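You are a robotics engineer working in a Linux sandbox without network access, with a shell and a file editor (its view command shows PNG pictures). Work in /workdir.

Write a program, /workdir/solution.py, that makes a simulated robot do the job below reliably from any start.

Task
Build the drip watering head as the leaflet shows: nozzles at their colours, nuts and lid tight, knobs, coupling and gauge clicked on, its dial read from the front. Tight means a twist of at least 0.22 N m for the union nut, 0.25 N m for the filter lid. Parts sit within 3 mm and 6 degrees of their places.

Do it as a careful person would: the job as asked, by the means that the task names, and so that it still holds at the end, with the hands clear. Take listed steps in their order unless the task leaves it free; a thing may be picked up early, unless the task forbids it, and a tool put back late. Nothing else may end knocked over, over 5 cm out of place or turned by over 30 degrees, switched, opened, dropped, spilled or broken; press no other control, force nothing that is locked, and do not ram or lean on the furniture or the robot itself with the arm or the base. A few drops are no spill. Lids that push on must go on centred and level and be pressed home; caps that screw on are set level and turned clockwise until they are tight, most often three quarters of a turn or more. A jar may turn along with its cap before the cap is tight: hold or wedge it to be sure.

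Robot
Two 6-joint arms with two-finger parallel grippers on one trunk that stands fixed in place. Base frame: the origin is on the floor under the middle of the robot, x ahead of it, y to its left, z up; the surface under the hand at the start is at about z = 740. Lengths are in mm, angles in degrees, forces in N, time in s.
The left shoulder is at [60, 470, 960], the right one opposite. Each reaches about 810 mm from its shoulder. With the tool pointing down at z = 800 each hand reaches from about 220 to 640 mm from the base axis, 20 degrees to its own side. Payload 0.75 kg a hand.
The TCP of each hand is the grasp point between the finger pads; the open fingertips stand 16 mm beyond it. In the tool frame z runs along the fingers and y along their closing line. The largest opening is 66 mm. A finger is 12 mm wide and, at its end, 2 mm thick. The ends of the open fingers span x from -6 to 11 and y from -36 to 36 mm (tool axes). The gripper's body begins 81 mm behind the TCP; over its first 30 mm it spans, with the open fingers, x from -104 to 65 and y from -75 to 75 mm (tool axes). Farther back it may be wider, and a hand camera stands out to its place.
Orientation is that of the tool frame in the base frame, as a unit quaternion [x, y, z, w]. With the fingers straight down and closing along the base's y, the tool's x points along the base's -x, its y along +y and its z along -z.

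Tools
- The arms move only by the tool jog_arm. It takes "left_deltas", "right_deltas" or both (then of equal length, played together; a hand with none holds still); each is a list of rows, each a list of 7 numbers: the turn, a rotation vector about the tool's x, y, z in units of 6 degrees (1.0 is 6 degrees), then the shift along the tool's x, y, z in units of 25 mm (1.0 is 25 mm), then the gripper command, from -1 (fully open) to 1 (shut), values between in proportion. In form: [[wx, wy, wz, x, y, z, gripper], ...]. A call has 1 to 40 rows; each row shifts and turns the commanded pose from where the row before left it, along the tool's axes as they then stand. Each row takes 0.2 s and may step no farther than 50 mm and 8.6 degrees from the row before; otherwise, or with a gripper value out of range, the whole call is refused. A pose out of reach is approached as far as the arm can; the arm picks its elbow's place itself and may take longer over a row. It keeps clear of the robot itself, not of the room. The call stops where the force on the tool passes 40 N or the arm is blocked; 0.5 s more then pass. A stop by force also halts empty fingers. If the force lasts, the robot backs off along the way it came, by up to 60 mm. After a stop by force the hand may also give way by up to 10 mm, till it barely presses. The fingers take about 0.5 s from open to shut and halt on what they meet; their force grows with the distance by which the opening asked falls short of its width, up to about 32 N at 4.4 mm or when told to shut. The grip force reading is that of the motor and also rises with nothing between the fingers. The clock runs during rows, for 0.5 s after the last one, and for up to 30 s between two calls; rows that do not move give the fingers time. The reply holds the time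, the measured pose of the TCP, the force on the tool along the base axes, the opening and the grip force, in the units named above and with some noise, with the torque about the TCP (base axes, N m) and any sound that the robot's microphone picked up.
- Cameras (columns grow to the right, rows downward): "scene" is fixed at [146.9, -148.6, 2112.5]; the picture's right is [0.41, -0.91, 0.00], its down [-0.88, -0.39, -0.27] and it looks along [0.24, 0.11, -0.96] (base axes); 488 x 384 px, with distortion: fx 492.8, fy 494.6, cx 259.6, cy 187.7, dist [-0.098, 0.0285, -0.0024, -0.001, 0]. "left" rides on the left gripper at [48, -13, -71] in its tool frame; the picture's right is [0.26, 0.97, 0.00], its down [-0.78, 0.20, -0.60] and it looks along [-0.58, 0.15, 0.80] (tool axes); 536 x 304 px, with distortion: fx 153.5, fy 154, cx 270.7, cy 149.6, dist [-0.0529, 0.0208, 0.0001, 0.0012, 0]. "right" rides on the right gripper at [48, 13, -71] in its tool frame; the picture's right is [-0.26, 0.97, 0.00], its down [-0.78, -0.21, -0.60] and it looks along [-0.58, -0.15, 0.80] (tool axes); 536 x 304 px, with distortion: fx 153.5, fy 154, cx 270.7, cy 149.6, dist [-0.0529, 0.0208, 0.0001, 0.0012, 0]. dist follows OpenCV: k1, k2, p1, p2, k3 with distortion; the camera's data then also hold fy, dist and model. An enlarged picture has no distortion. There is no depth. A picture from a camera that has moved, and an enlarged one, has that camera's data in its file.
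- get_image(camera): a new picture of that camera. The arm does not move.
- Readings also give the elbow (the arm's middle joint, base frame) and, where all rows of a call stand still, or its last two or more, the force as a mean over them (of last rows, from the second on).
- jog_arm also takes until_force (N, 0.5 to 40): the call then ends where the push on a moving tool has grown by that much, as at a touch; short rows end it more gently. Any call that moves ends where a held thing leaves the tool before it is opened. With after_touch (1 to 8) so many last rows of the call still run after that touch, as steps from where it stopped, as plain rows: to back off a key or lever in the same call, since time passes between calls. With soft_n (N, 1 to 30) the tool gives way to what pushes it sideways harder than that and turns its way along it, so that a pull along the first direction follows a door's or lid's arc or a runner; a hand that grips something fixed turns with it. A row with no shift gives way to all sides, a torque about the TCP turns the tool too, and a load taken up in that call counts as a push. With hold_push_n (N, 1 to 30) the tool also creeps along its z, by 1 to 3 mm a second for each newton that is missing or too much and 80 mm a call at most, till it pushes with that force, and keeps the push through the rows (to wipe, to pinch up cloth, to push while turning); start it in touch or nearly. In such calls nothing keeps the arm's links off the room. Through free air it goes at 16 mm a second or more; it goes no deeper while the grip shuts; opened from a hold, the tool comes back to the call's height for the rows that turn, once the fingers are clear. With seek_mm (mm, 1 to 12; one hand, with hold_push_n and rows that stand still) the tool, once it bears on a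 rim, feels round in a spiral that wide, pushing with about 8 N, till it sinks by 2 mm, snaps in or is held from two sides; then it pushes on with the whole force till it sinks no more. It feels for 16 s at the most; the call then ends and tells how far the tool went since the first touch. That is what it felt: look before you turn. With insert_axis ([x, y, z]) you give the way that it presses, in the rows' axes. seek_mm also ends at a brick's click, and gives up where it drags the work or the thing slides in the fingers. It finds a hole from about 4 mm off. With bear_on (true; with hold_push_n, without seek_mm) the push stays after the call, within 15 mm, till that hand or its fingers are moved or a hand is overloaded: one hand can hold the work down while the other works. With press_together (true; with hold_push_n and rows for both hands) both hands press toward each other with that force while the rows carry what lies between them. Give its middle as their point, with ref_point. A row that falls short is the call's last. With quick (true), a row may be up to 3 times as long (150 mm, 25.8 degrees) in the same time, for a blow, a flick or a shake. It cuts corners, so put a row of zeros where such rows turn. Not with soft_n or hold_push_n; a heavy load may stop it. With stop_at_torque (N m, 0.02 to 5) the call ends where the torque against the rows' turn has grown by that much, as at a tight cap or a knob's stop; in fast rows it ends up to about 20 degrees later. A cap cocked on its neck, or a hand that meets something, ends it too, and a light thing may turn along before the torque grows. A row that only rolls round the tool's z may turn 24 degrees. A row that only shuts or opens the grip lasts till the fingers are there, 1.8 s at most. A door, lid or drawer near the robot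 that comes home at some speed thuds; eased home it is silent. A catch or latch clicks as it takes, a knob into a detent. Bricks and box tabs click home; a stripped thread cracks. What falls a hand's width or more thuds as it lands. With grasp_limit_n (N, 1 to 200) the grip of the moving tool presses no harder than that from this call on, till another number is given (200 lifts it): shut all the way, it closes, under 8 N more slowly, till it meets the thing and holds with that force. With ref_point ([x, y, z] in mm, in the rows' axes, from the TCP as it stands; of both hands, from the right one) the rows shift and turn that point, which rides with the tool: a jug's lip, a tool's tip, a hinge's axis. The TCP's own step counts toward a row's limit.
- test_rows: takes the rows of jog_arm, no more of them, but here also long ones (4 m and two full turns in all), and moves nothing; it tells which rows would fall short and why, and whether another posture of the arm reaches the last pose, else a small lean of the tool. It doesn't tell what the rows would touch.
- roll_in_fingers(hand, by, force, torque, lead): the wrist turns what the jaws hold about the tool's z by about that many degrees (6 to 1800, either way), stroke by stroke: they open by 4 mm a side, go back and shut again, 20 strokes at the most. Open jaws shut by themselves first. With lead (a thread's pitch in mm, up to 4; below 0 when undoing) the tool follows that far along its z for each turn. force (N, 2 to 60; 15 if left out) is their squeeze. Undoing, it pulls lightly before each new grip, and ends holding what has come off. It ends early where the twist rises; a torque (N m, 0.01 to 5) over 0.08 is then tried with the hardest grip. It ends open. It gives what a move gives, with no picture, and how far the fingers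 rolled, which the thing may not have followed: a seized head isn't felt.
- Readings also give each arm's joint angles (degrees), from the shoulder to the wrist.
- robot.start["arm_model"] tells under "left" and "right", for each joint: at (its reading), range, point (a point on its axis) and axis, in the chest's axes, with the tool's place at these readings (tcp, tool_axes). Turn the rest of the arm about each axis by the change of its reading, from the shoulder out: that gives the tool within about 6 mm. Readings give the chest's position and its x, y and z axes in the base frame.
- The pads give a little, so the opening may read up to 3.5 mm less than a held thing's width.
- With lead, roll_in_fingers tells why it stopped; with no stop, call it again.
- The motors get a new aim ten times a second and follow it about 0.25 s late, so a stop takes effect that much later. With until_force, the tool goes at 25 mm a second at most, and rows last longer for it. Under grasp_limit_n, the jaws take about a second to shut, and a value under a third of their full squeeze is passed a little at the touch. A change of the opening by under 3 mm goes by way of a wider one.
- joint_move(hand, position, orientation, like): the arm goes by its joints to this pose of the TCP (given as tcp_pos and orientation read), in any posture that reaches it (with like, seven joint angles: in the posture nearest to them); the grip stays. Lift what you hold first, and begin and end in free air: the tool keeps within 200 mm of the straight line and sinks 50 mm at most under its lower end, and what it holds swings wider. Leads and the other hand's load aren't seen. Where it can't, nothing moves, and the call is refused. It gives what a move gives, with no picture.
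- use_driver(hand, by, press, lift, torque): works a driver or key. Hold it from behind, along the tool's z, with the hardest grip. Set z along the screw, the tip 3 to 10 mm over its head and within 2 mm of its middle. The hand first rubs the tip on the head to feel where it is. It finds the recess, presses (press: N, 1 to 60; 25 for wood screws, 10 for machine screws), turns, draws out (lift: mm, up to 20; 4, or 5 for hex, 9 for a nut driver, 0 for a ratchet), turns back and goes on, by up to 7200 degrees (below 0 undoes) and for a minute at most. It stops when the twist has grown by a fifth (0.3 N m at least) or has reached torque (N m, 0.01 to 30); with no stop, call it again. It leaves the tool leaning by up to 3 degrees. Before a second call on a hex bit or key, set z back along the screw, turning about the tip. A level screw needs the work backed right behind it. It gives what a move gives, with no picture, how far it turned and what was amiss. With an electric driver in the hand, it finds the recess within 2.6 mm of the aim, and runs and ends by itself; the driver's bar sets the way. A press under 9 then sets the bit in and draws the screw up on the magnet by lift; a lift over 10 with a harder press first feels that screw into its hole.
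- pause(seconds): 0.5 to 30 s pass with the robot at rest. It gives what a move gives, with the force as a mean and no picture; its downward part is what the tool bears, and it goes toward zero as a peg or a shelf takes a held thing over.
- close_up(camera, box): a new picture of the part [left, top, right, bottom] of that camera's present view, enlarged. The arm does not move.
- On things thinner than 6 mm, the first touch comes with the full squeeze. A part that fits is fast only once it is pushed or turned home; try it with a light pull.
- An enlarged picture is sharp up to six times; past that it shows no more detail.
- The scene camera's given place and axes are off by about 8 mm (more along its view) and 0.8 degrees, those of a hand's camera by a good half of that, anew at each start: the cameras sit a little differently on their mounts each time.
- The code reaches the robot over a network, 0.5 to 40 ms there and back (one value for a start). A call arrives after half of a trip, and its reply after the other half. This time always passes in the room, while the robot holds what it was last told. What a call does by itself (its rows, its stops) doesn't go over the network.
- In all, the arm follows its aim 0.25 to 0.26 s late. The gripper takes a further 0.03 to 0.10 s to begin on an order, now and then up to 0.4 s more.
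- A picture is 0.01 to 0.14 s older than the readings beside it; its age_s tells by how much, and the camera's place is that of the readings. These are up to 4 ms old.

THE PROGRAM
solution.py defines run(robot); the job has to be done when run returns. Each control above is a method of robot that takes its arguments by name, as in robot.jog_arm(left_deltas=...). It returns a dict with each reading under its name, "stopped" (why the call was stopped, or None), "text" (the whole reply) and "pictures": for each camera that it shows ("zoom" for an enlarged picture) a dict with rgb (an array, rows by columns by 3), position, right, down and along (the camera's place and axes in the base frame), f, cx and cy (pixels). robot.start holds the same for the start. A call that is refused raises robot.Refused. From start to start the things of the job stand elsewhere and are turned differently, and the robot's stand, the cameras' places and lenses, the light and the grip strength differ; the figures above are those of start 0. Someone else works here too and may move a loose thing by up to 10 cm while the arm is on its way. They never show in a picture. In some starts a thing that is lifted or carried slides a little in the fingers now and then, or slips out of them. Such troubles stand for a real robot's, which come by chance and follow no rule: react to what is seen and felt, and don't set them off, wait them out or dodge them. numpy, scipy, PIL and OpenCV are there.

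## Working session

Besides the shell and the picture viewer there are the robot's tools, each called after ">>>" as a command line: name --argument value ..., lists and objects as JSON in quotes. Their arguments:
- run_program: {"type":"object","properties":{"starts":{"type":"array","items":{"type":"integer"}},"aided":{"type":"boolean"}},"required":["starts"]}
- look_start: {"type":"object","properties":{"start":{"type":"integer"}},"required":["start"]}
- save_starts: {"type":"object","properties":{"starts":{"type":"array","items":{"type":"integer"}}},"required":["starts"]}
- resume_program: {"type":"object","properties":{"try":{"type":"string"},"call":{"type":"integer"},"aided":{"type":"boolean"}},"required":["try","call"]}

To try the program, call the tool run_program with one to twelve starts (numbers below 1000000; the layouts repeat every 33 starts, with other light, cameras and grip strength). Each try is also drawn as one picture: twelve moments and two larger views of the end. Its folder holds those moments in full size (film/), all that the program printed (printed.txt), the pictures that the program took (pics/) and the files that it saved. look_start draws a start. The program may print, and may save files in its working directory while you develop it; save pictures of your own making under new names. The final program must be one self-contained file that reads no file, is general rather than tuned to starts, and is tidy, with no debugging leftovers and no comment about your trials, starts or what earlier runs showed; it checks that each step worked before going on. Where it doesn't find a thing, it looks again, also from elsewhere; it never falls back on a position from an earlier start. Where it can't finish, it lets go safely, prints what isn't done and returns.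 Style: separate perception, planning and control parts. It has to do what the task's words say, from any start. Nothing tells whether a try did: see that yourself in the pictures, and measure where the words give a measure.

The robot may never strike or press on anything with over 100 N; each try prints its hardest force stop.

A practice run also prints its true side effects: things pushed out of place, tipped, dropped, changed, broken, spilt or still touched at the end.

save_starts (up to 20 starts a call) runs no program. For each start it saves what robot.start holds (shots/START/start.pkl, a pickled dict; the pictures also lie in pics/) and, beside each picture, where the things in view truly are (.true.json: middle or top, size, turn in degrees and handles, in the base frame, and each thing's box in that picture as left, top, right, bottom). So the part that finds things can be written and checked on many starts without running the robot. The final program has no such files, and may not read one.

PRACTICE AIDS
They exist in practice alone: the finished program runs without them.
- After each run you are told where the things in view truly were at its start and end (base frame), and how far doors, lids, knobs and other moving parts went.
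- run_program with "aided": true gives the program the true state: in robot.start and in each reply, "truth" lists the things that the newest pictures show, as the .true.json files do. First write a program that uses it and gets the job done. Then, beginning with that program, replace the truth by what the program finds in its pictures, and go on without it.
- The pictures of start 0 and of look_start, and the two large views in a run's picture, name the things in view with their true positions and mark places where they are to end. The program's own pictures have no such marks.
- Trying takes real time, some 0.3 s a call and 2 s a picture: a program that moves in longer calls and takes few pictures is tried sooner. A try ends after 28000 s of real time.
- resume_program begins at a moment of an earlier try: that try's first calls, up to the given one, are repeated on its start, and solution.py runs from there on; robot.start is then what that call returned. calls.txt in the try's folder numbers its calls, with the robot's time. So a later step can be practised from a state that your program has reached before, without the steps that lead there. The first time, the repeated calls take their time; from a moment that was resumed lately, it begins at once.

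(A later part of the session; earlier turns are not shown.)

```bash
cd /workdir && cat src/80_skills* src/90_job*
```

```text
# ======================================================================================
# Control: what the hands do
# ======================================================================================

class Hands:
    """Takes parts, puts them on and fastens them."""

    FINE = (0.3, 0.3, 1.5, 1, 1, 2)
    FEWEST_DEGREES = 700        # a thread that jams sooner is cocked, and is turned back
    PECKS = [(0, 0), (0, 0), (0.9, 0), (-0.9, 0), (0, 0.9), (0, -0.9), (1.2, 1.2), (-1.2, -1.2), (1.2, -1.2), (-1.2, 1.2)]

    def __init__(self, body, bench, lookout, planner):
        self.body, self.bench, self.lookout, self.planner = body, bench, lookout, planner

    def travel(self, arm, goal):
        self.body.travel({arm: goal}, Room(self.bench))

    # --- Taking and putting down ------------------------------------------------------

    def approach(self, part, transfer):
        """Brings the open hand over a part; tells whether the part is as the transfer expects it."""
        arm, before, dial = self.body.arms[transfer.hand], part.pose, part.dial
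        tool = part.pose @ transfer.twist @ inverse(transfer.hold)
        arm.grip = 1 - (66 if part.kind is GASKET else opening(part.kind)) / 33
        self.travel(arm, shifted(tool, UP * (part.hull[:, 2].max() + 40 - carry(tool, FINGERTIP)[2])))
        if not self.lookout.see_part(arm, part, 24):
            self.bench.loose.remove(part)
            self.bench.last_seen[part.kind] = part.centre
            self.lookout.take_parts(arm.look(around(part.centre, 110, 0, 0)))
            self.lookout.search(part.centre, 2)
            return False
        change, tool = twist_between(before, part.pose), part.pose @ transfer.twist @ inverse(transfer.hold)
        same = length(change[:3]) < 8 and length(change[3:]) < 6 and abs(wrap(part.dial - dial)) < 5
        return same and reach_cost(arm.chain, tool) < np.inf and arm.chain.span(tool) < arm.chain.REACH - 9

    def push_gasket(self, arm, part, grasp, side):
        """Pushes the gasket against the boss of its holder, which leaves room for a finger on one side."""
        def centred():
            return shifted(grasp(), -side * (GASKET_WALL + 0.8) * part.pose[:3, 1] - 0.8 * UP)

        arm.move(shifted(centred(), 10 * UP), pace=15)
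        self.lookout.see_part(arm, part, 4)
        arm.settle(shifted(centred(), 7 * UP), slack=(0.6, 0.6, 2, 1, 1, 2), tries=4)
        arm.sink(centred())
        out = side * part.pose[:3, 1]
        arm.creep(shifted(centred(), 9.5 * out))
        arm.move(shifted(centred(), 5 * out), shifted(centred(), 5 * out + 10 * UP), pace=6)
        part.pose = shifted(part.pose, 2 * out)

    def pick(self, part, transfer):
        arm, kind = self.body.arms[transfer.hand], part.kind
        part.pose, part.dial = part.pose @ transfer.twist, part.dial - heading(transfer.twist[:, 0])

        def grasp():
            return part.pose @ inverse(transfer.hold)

        side = np.sign(inverse(transfer.hold)[1, 3])
        if kind is GASKET and angle_between(part.pose[:3, 2], UP) < 6 and part.pose[2, 3] > BOARD + 0.5:
            self.push_gasket(arm, part, grasp, side)
        arm.grip = 1 - opening(kind) / 33
        clear = max(part.hull[:, 2].max() - carry(grasp(), FINGERTIP)[2], 0)
        arm.move(shifted(grasp(), UP * (clear + 8)), pace=15)
        if not self.lookout.see_part(arm, part, 10 if kind is GASKET else 6):
            raise Trouble(f"the {kind.name} is not seen any more")
        arm.settle(shifted(grasp(), UP * (clear + 5)), slack=self.FINE if kind in RINGS else (0.7, 0.7, 2, 1, 1, 2), tries=5)
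        arm.sink(grasp())
        hold = inverse(arm.tool) @ part.pose
        arm.open_to(0, grasp_limit_n=kind.squeeze)
        self.body.call("pause", seconds=0.5)
        if not kind.grip_width - 4.5 < arm.gap < kind.grip_width + 2.5 or arm.gap < 2:
            raise Trouble(f"the fingers closed to {arm.gap:.0f} mm on the {kind.name}")
        hold[1, 3] = np.sign(hold[1, 3]) * GASKET_WALL if kind is GASKET else 0
        self.bench.loose.remove(part)
        arm.load, arm.load_gap = Part(kind, hold, dial=part.dial), arm.gap
        arm.move(shifted(arm.tool, 22 * UP), pace=6)
        self.lookout.see_held(arm, sure=False)

    def let_go(self, arm, push=0.0):
        """Opens the fingers a little and lifts them clear of the part."""
        part, arm.load = arm.held, None
        self.body.play({arm: arm.ease(push)})
        arm.open_to(min(66, arm.load_gap + (6.5 if part.kind is GASKET else 9)))
        clear = part.hull[:, 2].max() - carry(arm.tool, FINGERTIP)[2]
        arm.move(shifted(arm.tool, UP * (clear + 22)), pace=10)

    def put_down(self, arm, target):
        """Sets the part that is in the hand on the table."""
        def tool():
            return target @ inverse(arm.load.pose)

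        self.travel(arm, shifted(tool(), 25 * UP))
        self.lookout.see_held(arm)
        arm.move(shifted(tool(), 8 * UP), pace=10)
        arm.settle(shifted(tool(), 7 * UP), arm.load.pose[:3, 3], slack=(3, 3, 2, 0.8, 0.8, 3), tries=3)
        for depth in (-4, -2, 0, 2, 4, 6, 8):
            arm.creep(shifted(tool(), -depth * UP))
            if arm.held.pose[2, 3] > target[2, 3] - depth + 2:
                break
        self.bench.loose.append(arm.held)
        self.let_go(arm)

    # --- Putting on -------------------------------------------------------------------

    def lower(self, arm, seat, base):
        """Takes the held part down an upright line through `base`; tells whether it got to its rest."""
        def height():
            return arm.held.pose[2, 3] - base[2, 3]

        def tool(z):
            return shifted(base, UP * z) @ inverse(arm.load.pose)

        if seat.kind in RINGS:
            tips = carry(inverse(arm.load.pose), finger_skin(arm.gap))[:, 2].min()
            rest = max(seat.rest, seat.rim + 0.7 - tips)
            arm.sink(tool(rest + 0.7), arm.load.pose[:3, 3])
            arm.settle(tool(rest), arm.load.pose[:3, 3], slack=(0.25, 0.25, 1, 1.5, 1.5, 3), tries=6)
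            return height() < rest + 3
        push, stalls, clicks, self.body.latched = 0, 0, seat.fastening == "click", False
        with contextlib.suppress(Stopped):
            for _ in range(40):
                was = height()
                step = 1 if push else stalls + (2.5 if clicks else np.clip((was - seat.rest) / 2, 2.5, 9))
                arm.creep(tool(max(was - step, seat.rest - 3)), push, arm.load.pose[:3, 3])
                gained, depth = was - height(), seat.rim - height()
                if depth < -1:      # still in the air, where a push would take the hand aside
                    stalls = stalls + 1 if gained < 0.8 else 0
                else:
                    push, stalls = push + (3 if gained < 0.8 else -min(push, 3) if gained > 2.5 else 0), 0
                if clicks and push and length((arm.held.pose - base)[:2, 3]) > 4.3:
                    return False
                hardest = 3 if not clicks else 6 if depth < 1 else 12 if depth < 3 else 24
                if self.body.latched or push > hardest or stalls > 3 or arm.force > 33 or height() < seat.rest - 4:
                    break
        return self.body.latched or height() < (seat.rim - 5 if clicks else min((seat.rim + seat.rest) / 2, seat.rest + 4))

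    def insert(self, arm, seat, target):
        """Puts the part that is in the hand on its seat."""
        plate = self.bench.plate.pose
        yaw = heading((inverse(plate) @ target)[:, 0])

        def place(z, offset=(0, 0)):
            return plate @ pose((*offset, 0)) @ seat.at(z, -arm.load.dial if seat.kind is GAUGE else yaw)

        def tool(z, offset=(0, 0)):
            return place(z, offset) @ inverse(arm.load.pose)

        def look(radius, fresh=False):
            self.lookout.see_held(arm)
            return self.lookout.see_plate(arm, arm.look(around(self.bench.place(seat, min(seat.rim, 80)), radius, 25, 5)), fresh)

        self.travel(arm, tool(seat.rim + 25))
        plate = look(65, fresh=True)
        for offset in self.PECKS[:2 if seat.kind in RINGS else None]:
            arm.move(tool(seat.rim + 5), pace=10)
            plate = look(42)
            arm.settle(tool(seat.rim + 3.5, offset), arm.load.pose[:3, 3], slack=self.FINE, tries=7)
            if self.lower(arm, seat, place(0, offset)):
                seat.height = seat.rest if seat.fastening == "screw" else seat.home
                self.let_go(arm, push=3 * (seat.fastening == "click"))
                seat.fast = seat.fastening == "click" and self.body.latched
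                return
            self.body.play({arm: arm.ease()})
        raise Trouble(f"the {seat.kind.name} does not go on")

    def press(self, seat):
        """Presses a part from above till it clicks, or a ring gently till it lies flat; gives the arm that did it."""
        hand, tool = self.planner.pressing(seat)
        arm, (gap, top) = self.body.arms[hand], PRESSED[seat.kind]
        arm.grip, clear = 1 - 52 / 33, 18 + seat.kind.height - top
        self.travel(arm, shifted(self.bench.plate.pose @ tool, (clear + 27) * UP))
        tool = self.lookout.see_plate(arm, arm.look(around(self.bench.place(seat, 55), 65, 25, 5)), fresh=True) @ tool
        arm.grip = 1 - gap / 33
        arm.move(shifted(tool, (clear + 5) * UP), pace=10)
        arm.settle(shifted(tool, (clear + 2) * UP), slack=(0.4, 0.4, 2, 2, 2, 3), tries=5)
        arm.sink(shifted(tool, 4 * UP))
        self.body.latched = False
        with contextlib.suppress(Stopped):
            for push in range(0, 4 if seat.kind in RINGS else 34, 3):
                arm.creep(shifted(tool, -UP), push)
                if self.body.latched or arm.force > 35:
                    break
        self.body.play({arm: arm.ease()})
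        arm.move(shifted(arm.tool, (clear + 22) * UP), pace=10)
        arm.open_to(52)
        seat.fast = self.body.latched
        return arm

    # --- Screwing ---------------------------------------------------------------------

    def screw(self, seat):
        """Turns a nut or a lid clockwise, stroke by stroke, till it is tight; gives the arm that did it."""
        arm, gap = self.body.arms[self.planner.screwing(self.bench.place(seat))], min(66, seat.kind.grip_width + 12)
        tips, plate = seat.home + (9 if seat.kind is LID else -1.5), self.bench.plate.pose

        def tool(z):
            place = carry(plate, (seat.x, seat.y, z + FINGERTIP[2]))
            return pose(place, tool_turn(heading(place - arm.chain.shoulder) + 150))

        def turn(stroke):
            arm.open_to(0, grasp_limit_n=200)
            if abs(arm.gap - seat.kind.grip_width) > 3.5:
                raise Trouble(f"the fingers closed to {arm.gap:.0f} mm on the {seat.kind.name}")
            begin = arm.rolled
            try:
                outcome = stroke()
            finally:
                seat.turned += arm.rolled - begin
            self.body.play({arm: arm.ease()})
            arm.open_to(gap)
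            return outcome

        arm.grip = 1 - gap / 33
        self.travel(arm, tool(seat.rest + 50))
        plate = self.lookout.see_plate(arm, arm.look(around(self.bench.place(seat, 55), 65, 25, 5)), fresh=True)
        arm.move(tool(seat.rest + seat.kind.height + 5), pace=15)
        plate = self.lookout.see_plate(arm, arm.look(around(self.bench.place(seat, 55), 50, 25, 5)))
        arm.settle(tool(seat.rest + seat.kind.height + 3), (0, 0, 16), slack=(0.5, 0.5, 2, 0.7, 0.7, 3), tries=5)
        arm.sink(tool(tips))
        for _ in range(6):
            arm.settle(tool(tips), (0, 0, 16), slack=(0.4, 0.4, 1.5, 0.7, 0.7, 5), tries=4)
            tight = turn(lambda: self.stroke(arm))
            if tight:
                break
            arm.roll(-150 - arm.rolled, 22)
        seat.fast = tight and seat.turned > self.FEWEST_DEGREES
        if seat.fast:
            seat.height = seat.home
        elif tight:
            for _ in range(int(seat.turned / 300) + 2):
                arm.roll(150 - arm.rolled, 22)
                turn(lambda: arm.roll(-300, 10))
            seat.turned = 0.0
        arm.move(shifted(arm.tool, UP * (seat.height + seat.kind.height + 22 - tips)), pace=10)
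        return arm

    @staticmethod
    def stroke(arm):
        """One stroke of the wrist; tells whether it ended in a firm twist, which shows in how far the wrist lags."""
        slack = arm.roll_lag
        while arm.rolled < 145:
            if arm.roll(150 - arm.rolled, 10, stop_at_torque=0.18) and arm.roll_lag - slack < 1.3:
                return False
            lags = [0, 0]
            while len(lags) < 11 and lags[-1] < 3.3 and (len(lags) < 5 or lags[-1] > 1.3) and arm.rolled < 168:
                arm.roll(2, 2)
                lags.append(arm.roll_lag)
            if max(lags[-3:]) > 1.75:
                return True
        return False

    # --- Shifting the plate -----------------------------------------------------------

    def drag(self, shift):
        """Both hands take a post of the plate each and slide it over the table."""
        grips = {self.body.arms[hand]: grip for hand, grip in self.planner.pulling_grips(shift).items()}
        tools, planned = {}, self.bench.plate.pose
        for arm, (_, gap) in grips.items():
            arm.grip = 1 - gap / 33
        self.body.travel({arm: shifted(tool, 70 * UP) for arm, (tool, _) in grips.items()}, Room(self.bench))
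        for arm, (tool, _) in grips.items():
            view = arm.look(around(carry(tool, FINGERTIP), 70, 10, 30))
            tools[arm] = self.lookout.see_plate(arm, view, fresh=not tools) @ inverse(planned) @ tool
            if length((tools[arm] - tool)[:3, 3]) > 20:
                raise Trouble("the plate has moved")
        self.body.move({arm: arm.straight([shifted(tool, 42 * UP)]) for arm, tool in tools.items()}, pace=15)
        for arm, tool in tools.items():
            arm.settle(shifted(tool, 40 * UP), slack=(0.8, 0.8, 3, 2, 2, 3), tries=3)
            arm.sink(tool)
            arm.grip = 1.0
        self.body.play({arm: arm.still(5) for arm in tools}, grasp_limit_n=200)
        try:
            self.pull(list(tools), shift)
        finally:
            for arm in tools:
                arm.lead = np.zeros(6)
            self.body.play({arm: arm.ease() for arm in tools})
            for arm, (_, gap) in grips.items():
                arm.grip = 1 - gap / 33
            self.body.play({arm: arm.still(3) for arm in tools})
            self.body.move({arm: [drawn_in(arm.chain, shifted(arm.tool, z * UP)) for z in (15, 35, 75)] for arm in tools}, pace=12)

    def pull(self, arms, shift):
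        """The arms learn from step to step by how much they must lead; a slight lift eases the plate."""
        starts, plate = {arm: arm.tool for arm in arms}, self.bench.plate
        count = int(length(shift) / 18) + 1
        for arm in arms:
            arm.lead += arm.give_for(3 * UP, FINGERTIP)
        for share in np.r_[np.arange(1, count + 1) / count, 1]:
            if min(arm.gap for arm in arms) < 20:
                break
            self.body.move({arm: [arm.posture(shifted(starts[arm], share * shift))] for arm in arms}, pace=8, rest=False)
            x, y, _ = np.mean([(arm.tool - starts[arm])[:3, 3] for arm in arms], axis=0)
            self.bench.plate = Mark(plate.x + x, plate.y + y, TABLE, plate.yaw)


# ======================================================================================
# The job
# ======================================================================================

class Job:
    def __init__(self, robot):
        self.body, self.bench = Body(robot), Bench(seats=leaflet_steps(list(NOZZLES)))
        self.planner = Planner(self.bench, self.body.calibration.arms)
        self.lookout = Lookout(self.body, self.bench)
        self.hands = Hands(self.body, self.bench, self.lookout, self.planner)

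    def get_ready(self):
        self.body.park(Room(self.bench))
        self.lookout.calibrate()
        self.bench.seats = leaflet_steps(self.lookout.label_colours())
        self.lookout.search(self.bench.plate.pose[:3, 3] - (0, 200, 0), 30)
        self.bench.outline_boards()

    def find(self, kind):
        """A loose part of a kind: of those that are well seen, the nearest one to the robot."""
        if not any(part.kind is kind and part.score > WELL_SEEN for part in self.bench.loose):
            self.lookout.search(self.bench.last_seen.get(kind, self.bench.plate.pose[:3, 3]), 30, kind)
        parts = [part for part in self.bench.loose if part.kind is kind]
        if not parts:
            raise Trouble(f"no {kind.name} is to be found")
        return min(parts, key=lambda part: length(part.centre[:2]) + 1000 * (part.score < WELL_SEEN))

    def bring(self, seat):
        """Takes a part to its seat, by way of the table where one grip does not do; gives the arm that put it on."""
        for _ in range(8):
            part = self.find(seat.kind)
            transfer, last = self.planner.next_move(part, seat)
            if self.hands.approach(part, transfer):
                arm = self.body.arms[transfer.hand]
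                self.hands.pick(part, transfer)
                if last:
                    self.hands.insert(arm, seat, transfer.target)
                    return arm
                self.hands.put_down(arm, transfer.target)
        raise Trouble(f"the {seat.kind.name} cannot be brought to its place")

    def clear_away(self, part, keep_out):
        transfer = self.planner.to_table(part, keep_out=keep_out)
        if transfer.cost == np.inf:
            raise Trouble(f"the {part.kind.name} cannot be taken out of the plate's way")
        if self.hands.approach(part, transfer):
            self.hands.pick(part, transfer)
            self.hands.put_down(self.body.arms[transfer.hand], transfer.target)

    def place_plate(self):
        """Slides the plate to where the hands reach all that is left to do."""
        for _ in range(10):
            shift = self.planner.plate_goal()
            if shift is None:
                return
            way = self.planner.swept(shift)
            blocking = [part for part in self.bench.loose
                        if cv2.pointPolygonTest(way, tuple(part.centre[:2]), True) > -part.kind.radius - 15]
            if blocking:
                self.clear_away(blocking[0], way)
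            else:
                self.hands.drag(self.planner.next_stroke(shift))
                self.body.park(Room(self.bench))
                self.lookout.locate_plate()
                for arm in self.body.arms.values():
                    self.lookout.sight_plate(arm, [(270, 15, 0)])

    def check(self, seat, arm=None):
        if not self.lookout.see_seated(seat, arm):
            raise Trouble(f"the {seat.kind.name} is not seen in its place")

    def fill(self, seat):
        """Does what is still to be done at a seat."""
        self.empty_hands()
        self.place_plate()
        self.check(seat, self.bring(seat) if seat.height is None else None)
        for _ in range(2):
            if not seat.fast:
                self.check(seat, self.hands.screw(seat) if seat.fastening == "screw" else self.hands.press(seat))
        if not seat.fast and seat.kind not in RINGS:        # a ring is also pressed flat by the part that follows it
            raise Trouble(f"the {seat.kind.name} is not fast")
        seat.done = True

    def empty_hands(self):
        for arm in self.body.arms.values():
            if arm.load:
                self.hands.put_down(arm, self.planner.to_rest(arm.hand, arm.load, arm.held.centre))

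    def note_loss(self, arm):
        """A part has left the fingers; if that was over its seat, it may be in place."""
        lost, arm.load = arm.held, None
        self.bench.last_seen[lost.kind] = lost.centre
        seat = self.bench.open_seats[0]
        if seat.kind is lost.kind and length((self.bench.place(seat) - lost.centre)[:2]) < 15:
            seat.height = seat.rest if seat.fastening == "screw" else seat.home

    def withdraw(self):
        """Takes the hands up and out of the work; a hand keeps the part that it carries."""
        for arm in self.body.arms.values():
            if arm.load and not arm.holding:
                self.note_loss(arm)
        for arm in self.body.arms.values():
            self.body.play({arm: arm.ease()})
            if not arm.load:
                arm.open_to(min(66, arm.gap + 12))
            if arm.tool[2, 3] < TABLE + 140:
                self.body.move({arm: [drawn_in(arm.chain, shifted(arm.tool, z * UP)) for z in (15, 35, 60)]}, pace=10)

    def recover(self):
        self.withdraw()
        self.lookout.locate_plate()
        self.empty_hands()
        for seat in self.bench.open_seats[:1]:
            for below in self.bench.beneath(seat):
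                self.check(below)

    @staticmethod
    def succeeds(step, *arguments):
        try:
            step(*arguments)
        except Trouble as trouble:
            print("Trouble:", trouble)
            return False
        return True

    def attempt(self, tries, step, *arguments):
        for _ in range(tries):
            if self.succeeds(step, *arguments):
                return True
            self.succeeds(self.recover)
        return False

    def build(self):
        failures = Counter()
        while self.bench.open_seats and failures[self.bench.open_seats[0]] < 10 and sum(failures.values()) < 40:
            seat = self.bench.open_seats[0]
            failures[seat] += not self.attempt(1, self.fill, seat)

    def finish(self):
        self.empty_hands()
        self.body.park(Room(self.bench))

    def run(self):
        if self.attempt(3, self.get_ready):
            self.build()
        self.attempt(3, self.finish)
        for seat in self.bench.open_seats:
            print("Not done:", seat.kind.name)


def run(robot):
    Job(robot).run()
```

```bash
cd /workdir && cat dev/f0.py dev/f1.py dev/f2.py dev/ex21.py dev/sub.py dev/dbg.py; cat dev/trace.py | head -120
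```

```text
import sys; sys.path.insert(0,'dev')
from L import *
import glob
D={f[23:26]:pickle.load(open(f,'rb')) for f in sorted(glob.glob('/workdir/runs/033*/drops.pkl'))}
def fallen(s):
    d=D[s]; P=d['views'][0]['plate']; out=[]
    for t in d['truth']:
        c=carry(inverse(P),t['centre'])
        if t['name']!='manifold plate' and (abs(c[:2])<(175,160)).all() and not (c[2]>10 and (abs(c[:2])>(122,102)).any() and t['tilt']<2): out.append((t['name'],np.array(t['centre']),t['tilt'],t['yaw'],c))
    return out
if __name__=='__main__':
    print(D['200']['truth'][1])
    for s in D: print(s,[v['vp'] for v in D[s]['views'] if v['tile'] is None],['%s %s t%d'%(n.split()[-1],c.round().astype(int),t) for n,_,t,_,c in fallen(s)])
from f0 import *
from vv import crop
def best_view(s,c,vp):
    vs=[v for v in D[s]['views'] if v['vp']==vp and v['tile'] is not None]
    return unpack(min(vs,key=lambda v:length((carry(v['plate'],v['tile'])-c)[:2])))
if __name__=='__main__':
    ims=[]
    for s,k in [('209',5),('209',6),('211',4),('202',3),('201',3),('207',3),('202',2),('200',4),('208',3),('212',2),('203',3),('209',3)]:
        n,c,t,y,l=fallen(s)[k]
        for vp in (0,1):
            ims.append(label(crop(best_view(s,c,vp),around(c,30,15,15),260),'%s %s %d'%(s,n.split()[-1],t)))
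    sheet(ims,6,'dev/t.png')
from f1 import *
KN={k.name:k for k in KINDS}; KN['drip coupling']=COUPLING
def all_attitudes(kind):
    step = np.degrees(7 / max(kind.radius, kind.height / 2))
    last = 90 if kind.reversible else 180
    for tilt in np.linspace(0, last, round(90 / step) * last // 90 + 1):
        for yaw in np.linspace(0, 360, max(1, round(360 / step * np.sin(np.radians(tilt)))), endpoint=False):
            yield rot(UP * yaw) @ rot((0, tilt, 0))
def attend(view, mask):
    v=copy.copy(view); v.maps={}; base=view.direction_maps
    def dm(shrink):
        if shrink not in v.maps:
            m=base(shrink); v.maps[shrink]=m*cv2.resize(mask.astype(np.float32),m.shape[:0:-1],interpolation=cv2.INTER_AREA)
        return v.maps[shrink]
    v.direction_maps=dm; return v
def fit_free(view,kind,start,others,capture=3):
    e=edges_of(view,kind)
    ray=unit(start[:3,3]-view.eye); a=unit(np.cross(ray,(1,0.1,0))); axes=np.column_stack([a,np.cross(ray,a),ray])
    fit=fit_edges(e,kind.shape,start,[6,6,12,15,15,15],capture,others,worth=25,axes=axes)
    fit.score*=min(1,colour_share(view,kind,fit.pose,others)/0.6)
    return fit
def worth(view,kind,fit):
    full=len(view.outline(kind.shape,fit.pose)[0])
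    return fit.score*min(1,fit.points/max(full,1)/0.7)
def find_fallen(view,kind,P,centres,K=10,reach=45,supp=True):
    others=PLATE.solids(P)
    mask=cv2.dilate(colour_mask(view,kind.colour).astype(np.uint8),np.ones((5,5)))&~finger_mask(view)
    if supp:
        for p in view.outline(PLATE,P,NO_SOLIDS,2)[1]: cv2.circle(mask,tuple(p.round().astype(int)),2,0,-1)
    e=attend(edges_of(view,kind),mask); g=[]
    for c in centres:
        for z in (15,32,52):
            for R in all_attitudes(kind):
                m=view.on_level(view.pixels(c),TABLE+z)
                g.append(slide(e,kind.shape,pose(m-R@kind.middle,R),reach,1.3))
    g.sort(key=lambda t:-t[1]); chosen=[]
    for at,s in g:
        px=view.pixels(carry(at,kind.middle))
        if sum(length(px-q)<kind.radius*view.scale(at[:3,3])*0.6 for _,q,_ in chosen)<5: chosen.append((at,px,s))
        if len(chosen)>=K*2: break
    fits=[fit_free(view,kind,at,others) for at,_,_ in chosen]
    for f,(_,_,s) in zip(fits,chosen): f.raw=s; f.w=worth(view,kind,f)
    return sorted(fits,key=lambda f:-f.w)
if __name__=='__main__':
  ims=[]
  for s in sys.argv[1].split(','):
    for n,c,t,y,l in fallen(s):
        kind=KN[n]; P=D[s]['views'][0]['plate']
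        if length(l[:2]-(0,65.7))<20: continue
        res=[]
        for vp in (0,1):
            v=best_view(s,c,vp)
            if not v.shows(around(c,kind.radius,5,5)).all(): res.append('-'); continue
            t0=time.time(); rng=np.random.default_rng(int(s)+vp)
            cs=[v.on_level(np.array([x,y],float),TABLE+25) for x in (110,268,426) for y in (85,219)]
            fits=find_fallen(v,kind,P,cs)
            def err(f): 
                d=carry(f.pose,kind.middle)-c; ray=unit(c-v.eye); return length(d-ray*(d@ray)),d@ray
            k=next((i for i,f in enumerate(fits) if err(f)[0]<5),None)
            if k is None: res.append('MISS best %.2f'%fits[0].w)
            else:
                f=fits[k]; other=next((g.w for g in fits if err(g)[0]>=5),0)
                res.append('#%d %.2f(%.2f) raw %.2f e %.1f/%.1f tilt %d'%(k,f.w,other,f.raw,*err(f),angle_between(f.pose[:3,2],UP)))
            ims.append(label(draw(v,kind.shape,fits[0].pose,PLATE.solids(P),sc=.75),'%s %s %.2f'%(s,n,fits[0].w)))
        print(s,n,l.round(),'t%d'%t,' | '.join(res),'%.1fs'%(time.time()-t0),flush=True)
  sheet(ims,4,'dev/t%s.png'%sys.argv[2])

# ---------------- experiment: drop parts over the plate, keep views
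def run(robot):
    job=Job(robot); out=[]; drops=[]
    seed=int(os.getcwd().split('start')[-1]); rng=np.random.default_rng(seed)
    try:
        job.attempt(3,job.get_ready); job.attempt(3,job.place_plate)
        others=[GASKET,LID,COUPLING,GAUGE,SCREEN]
        kinds=[KNOB,SEAL,list(NOZZLES.values())[seed%3],NUT,others[seed%5],others[(seed+2)%5],[KNOB,NUT][seed%2]]
        spots=lattice((-85,85,3),(-65,65,3),(0,0,1)); spots=spots[rng.permutation(9)]
        def drop(kind,spot):
            for _ in range(3):
                part=job.find(kind); room=Room(job.bench,part)
                place=carry(job.bench.plate.pose,spot+np.r_[rng.uniform(-25,25,2),rng.uniform(100,120)])
                t=job.planner.transfer(room,part,[flat_pose(*place,y) for y in YAWS],range(0,36,5))
                if t.cost==np.inf: return
                if job.hands.approach(part,t):
                    arm=job.body.arms[t.hand]; job.hands.pick(part,t)
                    way=np.r_[rng.normal(size=2),0]; way=unit(way)*15
                    job.hands.travel(arm,shifted(t.target@inverse(arm.load.pose),-way))
                    at=arm.held.pose; arm.load=None; arm.grip=1-min(66,arm.gap+14)/33
                    arm.move(shifted(arm.tool,2*way),pace=22); job.body.call('pause',seconds=1.5)
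                    drops.append((kind.name,at)); say('DROPPED',kind.name,at[:3,3].round()); arm.move(shifted(arm.tool,30*UP))
                    return
        for kind,spot in zip(kinds,spots):
            say('=====',kind.name); job.attempt(2,drop,kind,spot)
        job.body.park(Room(job.bench)); T=robot.get_image(camera='scene').get('truth')
        job.lookout.locate_plate()
        for vp,(hand,pitch,turn) in enumerate([('left',0,0),('right',0,0),('left',15,35),('right',15,-35)]):
            arm=job.body.arms[hand]; P=job.bench.plate.pose
            view=job.lookout.go_and_look(arm,P[:3,3]+30*UP,260,240,pitch,turn)
            if view is None: continue
            fit=fit_plate(view,P,5,NO_SOLIDS); P=fit.pose
            out.append(pack(view,vp=vp,tile=None,plate=P)); cv2.imwrite('w%d.png'%vp,view.rgb[:,:,::-1])
            for k,c in enumerate(lattice((-100,100,3),(-85,85,3),(25,25,1))):
                v=arm.look(around(carry(P,c),75,10,10),border=0); out.append(pack(v,vp=vp,tile=c,plate=P))
                if not T: pass
        job.body.park(Room(job.bench))
    except BaseException: say(traceback.format_exc())
    finally: pickle.dump(dict(views=out,drops=drops,truth=locals().get('T')),open('drops.pkl','wb')); pickle.dump(VIEWS,open('views.pkl','wb'))
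def sub(p,*pairs):
    s=open(p).read()
    for a,b in zip(pairs[::2],pairs[1::2]):
        assert s.count(a)>=1,(p,a); s=s.replace(a,b)
    open(p,'w').write(s)
def cut(p,a,b,new):
    s=open(p).read(); i=s.index(a); j=s.index(b,i) if b else len(s); open(p,'w').write(s[:i]+new+s[j:])


# ---------------- development helpers
import pickle, time, os
np.set_printoptions(precision=2, suppress=True, linewidth=200)
def draw(view, shape, at, others=NO_SOLIDS, im=None, col=(0,255,0), sc=1.5):
    if im is None: im=cv2.resize(np.ascontiguousarray(view.rgb[:,:,::-1]),None,fx=sc,fy=sc,interpolation=cv2.INTER_CUBIC)
    for p in view.outline(shape,at,others,3)[1]: cv2.circle(im,tuple(np.round(((p+.5)*sc-.5)*16).astype(int)),9,col,-1,cv2.LINE_AA,4)
    return im
def sheet(ims,cols,name):
    h=max(i.shape[0] for i in ims);w=max(i.shape[1] for i in ims)
    ims=[cv2.copyMakeBorder(i,0,h-i.shape[0],0,w-i.shape[1],0) for i in ims]
    while len(ims)%cols: ims.append(ims[0]*0)
    cv2.imwrite(name,np.vstack([np.hstack(ims[i:i+cols]) for i in range(0,len(ims),cols)]))
def label(im,text):
    cv2.putText(im,text,(3,14),0,.5,(0,0,0),3); cv2.putText(im,text,(3,14),0,.5,(0,255,255),1); return im
def pack(v,**k):
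    return dict(png=cv2.imencode('.png',v.rgb)[1],f=v.focal,cx=v.centre[0],cy=v.centre[1],camera=v.camera,tool=v.tool,gap=v.gap,**k)
def unpack(d): return View(dict(d,rgb=cv2.imdecode(d['png'],1)),d['camera'],d['tool'],d['gap'])

# ---------------- tracing for development runs
import functools, traceback, sys
LOG=open('log.txt','w'); VIEWS=[]; ST=dict(t=0,calls=0,job=None,t0=time.time())
def say(*a): print('%6.1f'%ST['t'],*a,file=LOG,flush=True)
def keep(v,tag,*things,**k):
    im=np.ascontiguousarray(v.rgb[:,:,::-1])
    for shape,at,others in things: draw(v,shape,at,others,im,sc=1)
    VIEWS.append(dict(pack(v,tag=tag,things=[t[1:] for t in things],**k),png=cv2.imencode('.jpg',v.rgb,[1,97])[1])); cv2.imwrite('v%03d.jpg'%len(VIEWS),label(im,'%d %s'%(len(VIEWS),tag))); return 'v%d'%len(VIEWS)
def wrapm(cls,name,before=None,after=None):
    static=isinstance(cls.__dict__[name],staticmethod); f=getattr(cls,name)
    def g(*a,**k):
        if before: before(*a,**k)
        r=f(*a,**k)
        if after: after(r,*a,**k)
        return r
    setattr(cls,name,staticmethod(g) if static else g)
def wrapf(name,after):
    f=globals()[name]
    def g(*a,**k):
        r=f(*a,**k); after(r,*a,**k); return r
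    globals()[name]=g
def _called(r,s,name,**k):
    ST['t']=r['time_s']; ST['calls']+=1; ST['last']=r; h=[l for l in r['text'].split('\n') if l.startswith('heard')]
    if h or r['stopped']: say('   !',name,r['stopped'] or '',h)
wrapm(Body,'call',after=_called)
wrapm(Arm,'picture',before=lambda *a:ST.update(calls=ST['calls']+1))
def tilt(X): return angle_between(X[:3,2],UP)
wrapf('fit_resting',lambda f,v,p,reach,o:say('  part',p.kind.name,'%.2f'%f.score,'at',f.pose[:3,3].round(1),'tilt %.0f'%tilt(f.pose),'d',(f.pose-p.pose)[:3,3].round(1),keep(v,'%s %.2f'%(p.kind.name,f.score),(p.kind.shape,f.pose,o),kind=p.kind.name,start=p.pose)))
wrapf('fit_held',lambda f,v,l,sure:say('  held %.2f'%f.score,f.points,'change',twist_between(l.pose,inverse(v.tool)@f.pose).round(1),'gap',v.gap,keep(v,'held %.2f'%f.score,(l.kind.shape,f.pose,NO_SOLIDS),kind=l.kind.name,start=l.pose)))
wrapf('read_dial',lambda r,v,at:say('  dial %.0f q %.2f'%r))
wrapf('find_mount',lambda r,*a:say('mount %.2f'%r[1],r[0][:3,3]))
wrapf('find_plate',lambda f,v,o:say('find_plate %.2f'%f.score,f.points,f.pose[:3,3].round(),keep(v,'find %.2f'%f.score,(PLATE,f.pose,o))))
wrapf('find_parts',lambda r,v,k,i:say('find_parts',['%s %.2f %s%s'%(p.kind.name.split()[-1],p.score,p.centre.round().astype(int),'' if p.upright else 'L') for p in r],keep(v,'parts',*[(p.kind.shape,p.pose,NO_SOLIDS) for p in r])))
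wrapf('fit_plate',lambda f,v,g,reach,o:ST.update(pf=(f,v,g,o)))
wrapm(Lookout,'take_plate',before=lambda s,arm,v,f,fresh:say('  plate %.2f'%f.score,f.points,'d',twist_between(s.bench.plate.pose,f.pose).round(1),'fresh'*bool(fresh),keep(v,'plate %.2f'%f.score,(PLATE,f.pose,s.obstacles(arm)))))
def desc(t): return '%s pitch %d cost %.1f to %s'%(t.hand,round(np.degrees(np.arctan2(inverse(t.hold)[0,2],-inverse(t.hold)[2,2]))),t.cost,t.target[:3,3].round())
wrapm(Hands,'approach',before=lambda s,p,t:say(' approach',p.kind.name,p.centre.round(),desc(t)))
wrapm(Hands,'put_down',before=lambda s,*a:say(' put_down'))
wrapm(Hands,'insert',before=lambda s,arm,seat,t:say(' insert',seat.x))
wrapm(Hands,'screw',before=lambda s,seat:say(' screw'),after=lambda r,s,seat:say(' turned %.0f'%seat.turned,seat.fast))
wrapm(Hands,'press',before=lambda s,seat:(say(' PRESS',seat.high_side),ST.update(press=(s.bench,seat),steps=[])),after=lambda r,s,seat:(say(' pressed',seat.fast,' '.join(ST['steps'])),ST.update(press=None)))
wrapm(Hands,'drag',before=lambda s,sh:say(' drag',sh,s.bench.plate),after=lambda r,s,sh:say(' dragged',s.bench.plate))
wrapm(Body,'move',after=lambda r,s,p,*a,**k:len(p)==2 and k.get('rest') is False and say('   pull',[(x.tool[:3,3].round(),x.gap,ST['last'][x.hand+'_wrist_force']) for x in p]))
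def _low(s,arm,seat,base): ST.update(base=base,steps=[])
def _lowered(r,s,arm,seat,base): say('  lower',r,' '.join(ST['steps']),*(['end',(inverse(base)@arm.held.pose)[:3,3].round(1),'tilt %.1f'%tilt(arm.held.pose)] if seat.kind in RINGS else [])); ST['base']=None
wrapm(Hands,'lower',_low,_lowered)
def _creep(r,s,goal,push=0,point=None):
    if ST.get('press'): b,seat=ST['press']; d=carry(inverse(b.plate.pose)@s.tool,FINGERTIP)-(seat.x,seat.y,0); ST['steps'].append('%.1f(%.1f,%.1f)F%d/%d'%(d[2],d[0],d[1],push,s.force))
    if ST.get('base') is not None and s.load: d=(inverse(ST['base'])@s.held.pose)[:3,3]; ST['steps'].append('%.1f(%.1f,%.1f)%s'%(d[2],d[0],d[1],'F%d/%d'%(push,s.force) if push else ''))
wrapm(Arm,'creep',after=_creep)
wrapm(Arm,'sink',after=lambda r,s,goal,point=FINGERTIP:say('  sunk',twist_between(goal@pose(point),s.tool@pose(point)).round(1)))
wrapm(Arm,'settle',after=lambda r,*a,**k:length(r[:2])>.7 and say('  settle',r.round(1)))
wrapm(Arm,'roll',after=lambda r,s,by,step,**k:by>0 and say('   roll %.0f → %.0f lag %.2f gap %.1f'%(by,s.rolled,s.roll_lag,s.gap)))
wrapm(Arm,'open_to',after=lambda r,s,gap,**k:gap==0 and say('  closed',s.gap,r[s.hand+'_grasp_force']))
def _seated(r,v,seat,P,f):
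    at=P@seat.at(seat.height); o=np.vstack([PLATE.solids(P)])
    say('  SEATED',*map(bool,r),'%.2f'%f.score,f.points,twist_between(at,f.pose)[:5].round(1),np.round([share_of(v,'red',carry(P@seat.at(seat.rim),circle(q,0,24))) for q in (6.5,12.3)],2) if seat.kind is SEAL else '',keep(v,'seated %.2f'%f.score,(seat.kind.shape,f.pose,o),kind=seat.kind.name,plate=P,seat=(seat.x,seat.y),start=at))
wrapf('judge_seat',_seated)
def truth(job,names=None):
    r=job.body.robot.get_image(camera='scene'); ST['calls']+=1
    return [(t['name'],t['centre'],t['yaw'],t['tilt']) for t in r.get('truth',[]) if names is None or t['name'] in names]
def _fill(job,seat):
    say('=====',seat.kind.name,seat.x,'call',ST['calls'],'real %.0f'%(time.time()-ST['t0']))
    robot=job.body.robot; job.body.robot=None
    try: open('state%d.pkl'%ST['calls'],'wb').write(freeze(job))
    finally: job.body.robot=robot
import io
NAMED={id(v):('kind',i) for i,v in enumerate(KINDS)}; 
def freeze(job):
    class P(pickle.Pickler):
        def persistent_id(s,o): return NAMED.get(id(o)) or (('class',o.__name__) if isinstance(o,type) and globals().get(o.__name__) is o and o.__module__==Job.__module__ else None)
    f=io.BytesIO(); P(f,2).dump(job); return f.getvalue()
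def thaw(path):
    class U(pickle.Unpickler):
        def persistent_load(s,k): return KINDS[k[1]] if k[0]=='kind' else globals()[k[1]]
    return U(open(path,'rb')).load()
wrapm(Job,'fill',before=_fill)
wrapm(Job,'get_ready',after=lambda r,j:say('READY',j.bench.plate,j.lookout.label_colours(),len(j.bench.loose),['%s %.2f %s'%(p.kind.name.split()[-1],p.score,p.centre.round().astype(int)) for p in j.bench.loose],j.bench.boards))
def _rec(job):
    say('RECOVER','call',ST['calls'],' '.join(ST['steps']) if ST.get('base') is not None else ''); ST['base']=ST['press']=None
    for arm in job.body.arms.values():
        if arm.tool[2,3]<900: say('  ',arm.hand,arm.tool[:3,3].round(),arm.gap,keep(arm.look(around(carry(arm.tool,FINGERTIP),60,30,10)),'trouble'))
wrapm(Job,'recover',before=_rec)
_print=print
def print(*a,**k):
    if 'file' not in k:
        say('PRINT',*a)
        if a and a[0]=='Trouble:' and 'plate' in str(a[1]) and 'pf' in ST: f,v,g,o=ST['pf']; say(keep(v,'lastplate %.2f'%f.score,(PLATE,f.pose,o),start=g))
    _print(*a,**k)
_run=run; RESUME=None
def run(robot):
    try:
        if RESUME:
            job=thaw(RESUME); job.body.robot=robot; job.build(); job.attempt(3,job.finish)
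        else: _run(robot)
    except BaseException: say(traceback.format_exc()); raise
    finally: say('END calls',ST['calls'],'real %.0f'%(time.time()-ST['t0'])); pickle.dump(VIEWS,open('views.pkl','wb'))
```

```bash
cd /workdir && for r in 028 029 030 031 032; do for d in runs/${r}_start*; do echo -n "$(basename $d): "; grep -h "PRINT" $d/log.txt 2>/dev/null | sed 's/ *PRINT Trouble://' | tr '\n' ';' | cut -c1-420; echo; done; done; cat dev/vv.py dev/sh.py
```

```text
028_start0: 
028_start1: 
028_start16: 
028_start17: 
028_start19: 
028_start23: 
028_start28: 
028_start36: 
028_start6: 
028_start8: 
029_start0:  291.6 the fingers closed to 0 mm on the filter gasket; 339.5 the fingers closed to 0 mm on the filter gasket; 564.5 stopped in row 3 (right hand): the force on the tool passed its limit at 40 N (the readings are from after the stop); the commanded pose is now the measured one; 568.8 stopped in row 6 (right hand): the force on the tool passed its limit at 40 N (the readings are from after the stop); the commanded pos

029_start11:  232.0 stopped in row 19 (left hand): the arm was blocked (arm near the robot's body); the commanded pose is now the measured one;

030_start11: 
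031_start101:  346.2 the filter gasket is not seen in its place; 358.1 no way to take the filter gasket at [379.  31. 803.]; 363.7 no way to take the filter gasket at [379.  31. 803.]; 369.4 no way to take the filter gasket at [379.  31. 803.]; 374.9 no way to take the filter gasket at [379.  31. 803.]; 380.4 no way to take the filter gasket at [379.  31. 803.]; 385.9 no way to take the filter gasket at [379.  31. 803.]; 391.3 no 

031_start107:  382.3 the filter gasket is not seen in its place; 389.6 no way to take the filter gasket at [381. -55. 804.]; 395.2 no way to take the filter gasket at [381. -55. 804.]; 400.9 no way to take the filter gasket at [381. -55. 804.]; 406.6 no way to take the filter gasket at [381. -55. 804.]; 412.3 no way to take the filter gasket at [381. -55. 804.]; 417.8 no way to take the filter gasket at [381. -55. 804.]; 423.3 no 

031_start111:  236.9 stopped in row 8 (right hand): the held thing left the tool; the commanded pose is now the measured one;

031_start115: 
031_start122:  371.2 the filter gasket is not seen in its place; 399.0 the fingers closed to 0 mm on the filter gasket; 428.6 stopped in row 6 (left hand): the held thing left the tool; the commanded pose is now the measured one; 574.9 the filter lid does not go on; 723.1 the filter lid does not go on; 889.8 the filter lid does not go on;1042.7 the filter lid does not go on;1201.2 the filter lid does not go on;1364.6 the filter li

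031_start133: 
032_start101: 
032_start107:  357.8 stopped in row 5 (right hand): the held thing left the tool; the commanded pose is now the measured one;1156.4 the yellow nozzle does not go on;

032_start122:  134.0 the filter screen is not seen any more; 337.1 the fingers closed to 0 mm on the filter gasket;

032_start135:  586.5 the hose coupling is not seen any more;

032_start139: 
032_start146:  239.6 the fingers closed to 0 mm on the filter gasket;

032_start151:  447.0 the fingers closed to 29 mm on the hose coupling; 699.1 the valve knob is not seen in its place;1048.3 no valve knob is to be found;1287.6 no valve knob is to be found;1536.2 no valve knob is to be found;1757.4 no valve knob is to be found;1980.7 no valve knob is to be found;2201.8 no valve knob is to be found;2422.6 no valve knob is to be found;2665.9 no valve knob is to be found;2913.0 no valve knob is to be

032_start157:  936.2 stopped in row 4 (left hand): the held thing left the tool; the commanded pose is now the measured one;

032_start162:  820.8 stopped in row 1 (left hand): the held thing left the tool; the commanded pose is now the measured one; 854.3 stopped in row 15 (left hand): the held thing left the tool; the commanded pose is now the measured one;

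032_start166: 
import sys; sys.path.insert(0,'dev')
from L import *
KN={k.name:k for k in KINDS}
_c={}
def views(run):
    if run not in _c: _c[run]=pickle.load(open('runs/%s/views.pkl'%run,'rb'))
    return _c[run]
def getv(run,n):
    d=views(run)[n-1]; return unpack(d),d
def crop(v,pts,size=520,shape=None,at=None,others=NO_SOLIDS):
    p=v.pixels(pts); c=(p.min(0)+p.max(0))/2; h=(p.max(0)-p.min(0)).max()/2*1.15; s=size/2/h
    M=np.array([[s,0,size/2-s*c[0]],[0,s,size/2-s*c[1]]]); im=cv2.warpAffine(np.ascontiguousarray(v.rgb[:,:,::-1]),M,(size,size),flags=cv2.INTER_CUBIC)
    im=(255*(im/255.)**0.7).astype(np.uint8)
    if shape:
        for q in v.outline(shape,at,others,7)[1]: cv2.circle(im,tuple(np.round((M@[*q,1])*16).astype(int)),14,(255,0,255),-1,cv2.LINE_AA,4)
    return im
if __name__=='__main__':
    ims=[]
    for a in sys.argv[2:]:
        run,ns=a.split(':')
        for n in ns.split(','):
            v,d=getv(run,int(n)); k=KN[d['kind']]; at=d['things'][0][0]
            ims.append(label(crop(v,carry(at,k.hull),520,k.shape,at),n+' '+d['tag']))
    sheet(ims,int(sys.argv[1]),'dev/t.png')
import sys,cv2,glob; sys.path.insert(0,'dev')
from L import *
ims=[]
for a in sys.argv[2:]:
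    if ':' in a:
        d,r=a.split(':')
        for part in r.split(','):
            lo,hi=(part.split('-')*2)[:2]; ims+=[cv2.imread('runs/%s/v%03d.jpg'%(d,i)) for i in range(int(lo),int(hi)+1)]
    else: ims.append(cv2.imread(a))
sheet([i for i in ims if i is not None],int(sys.argv[1]),'dev/t.png')
```

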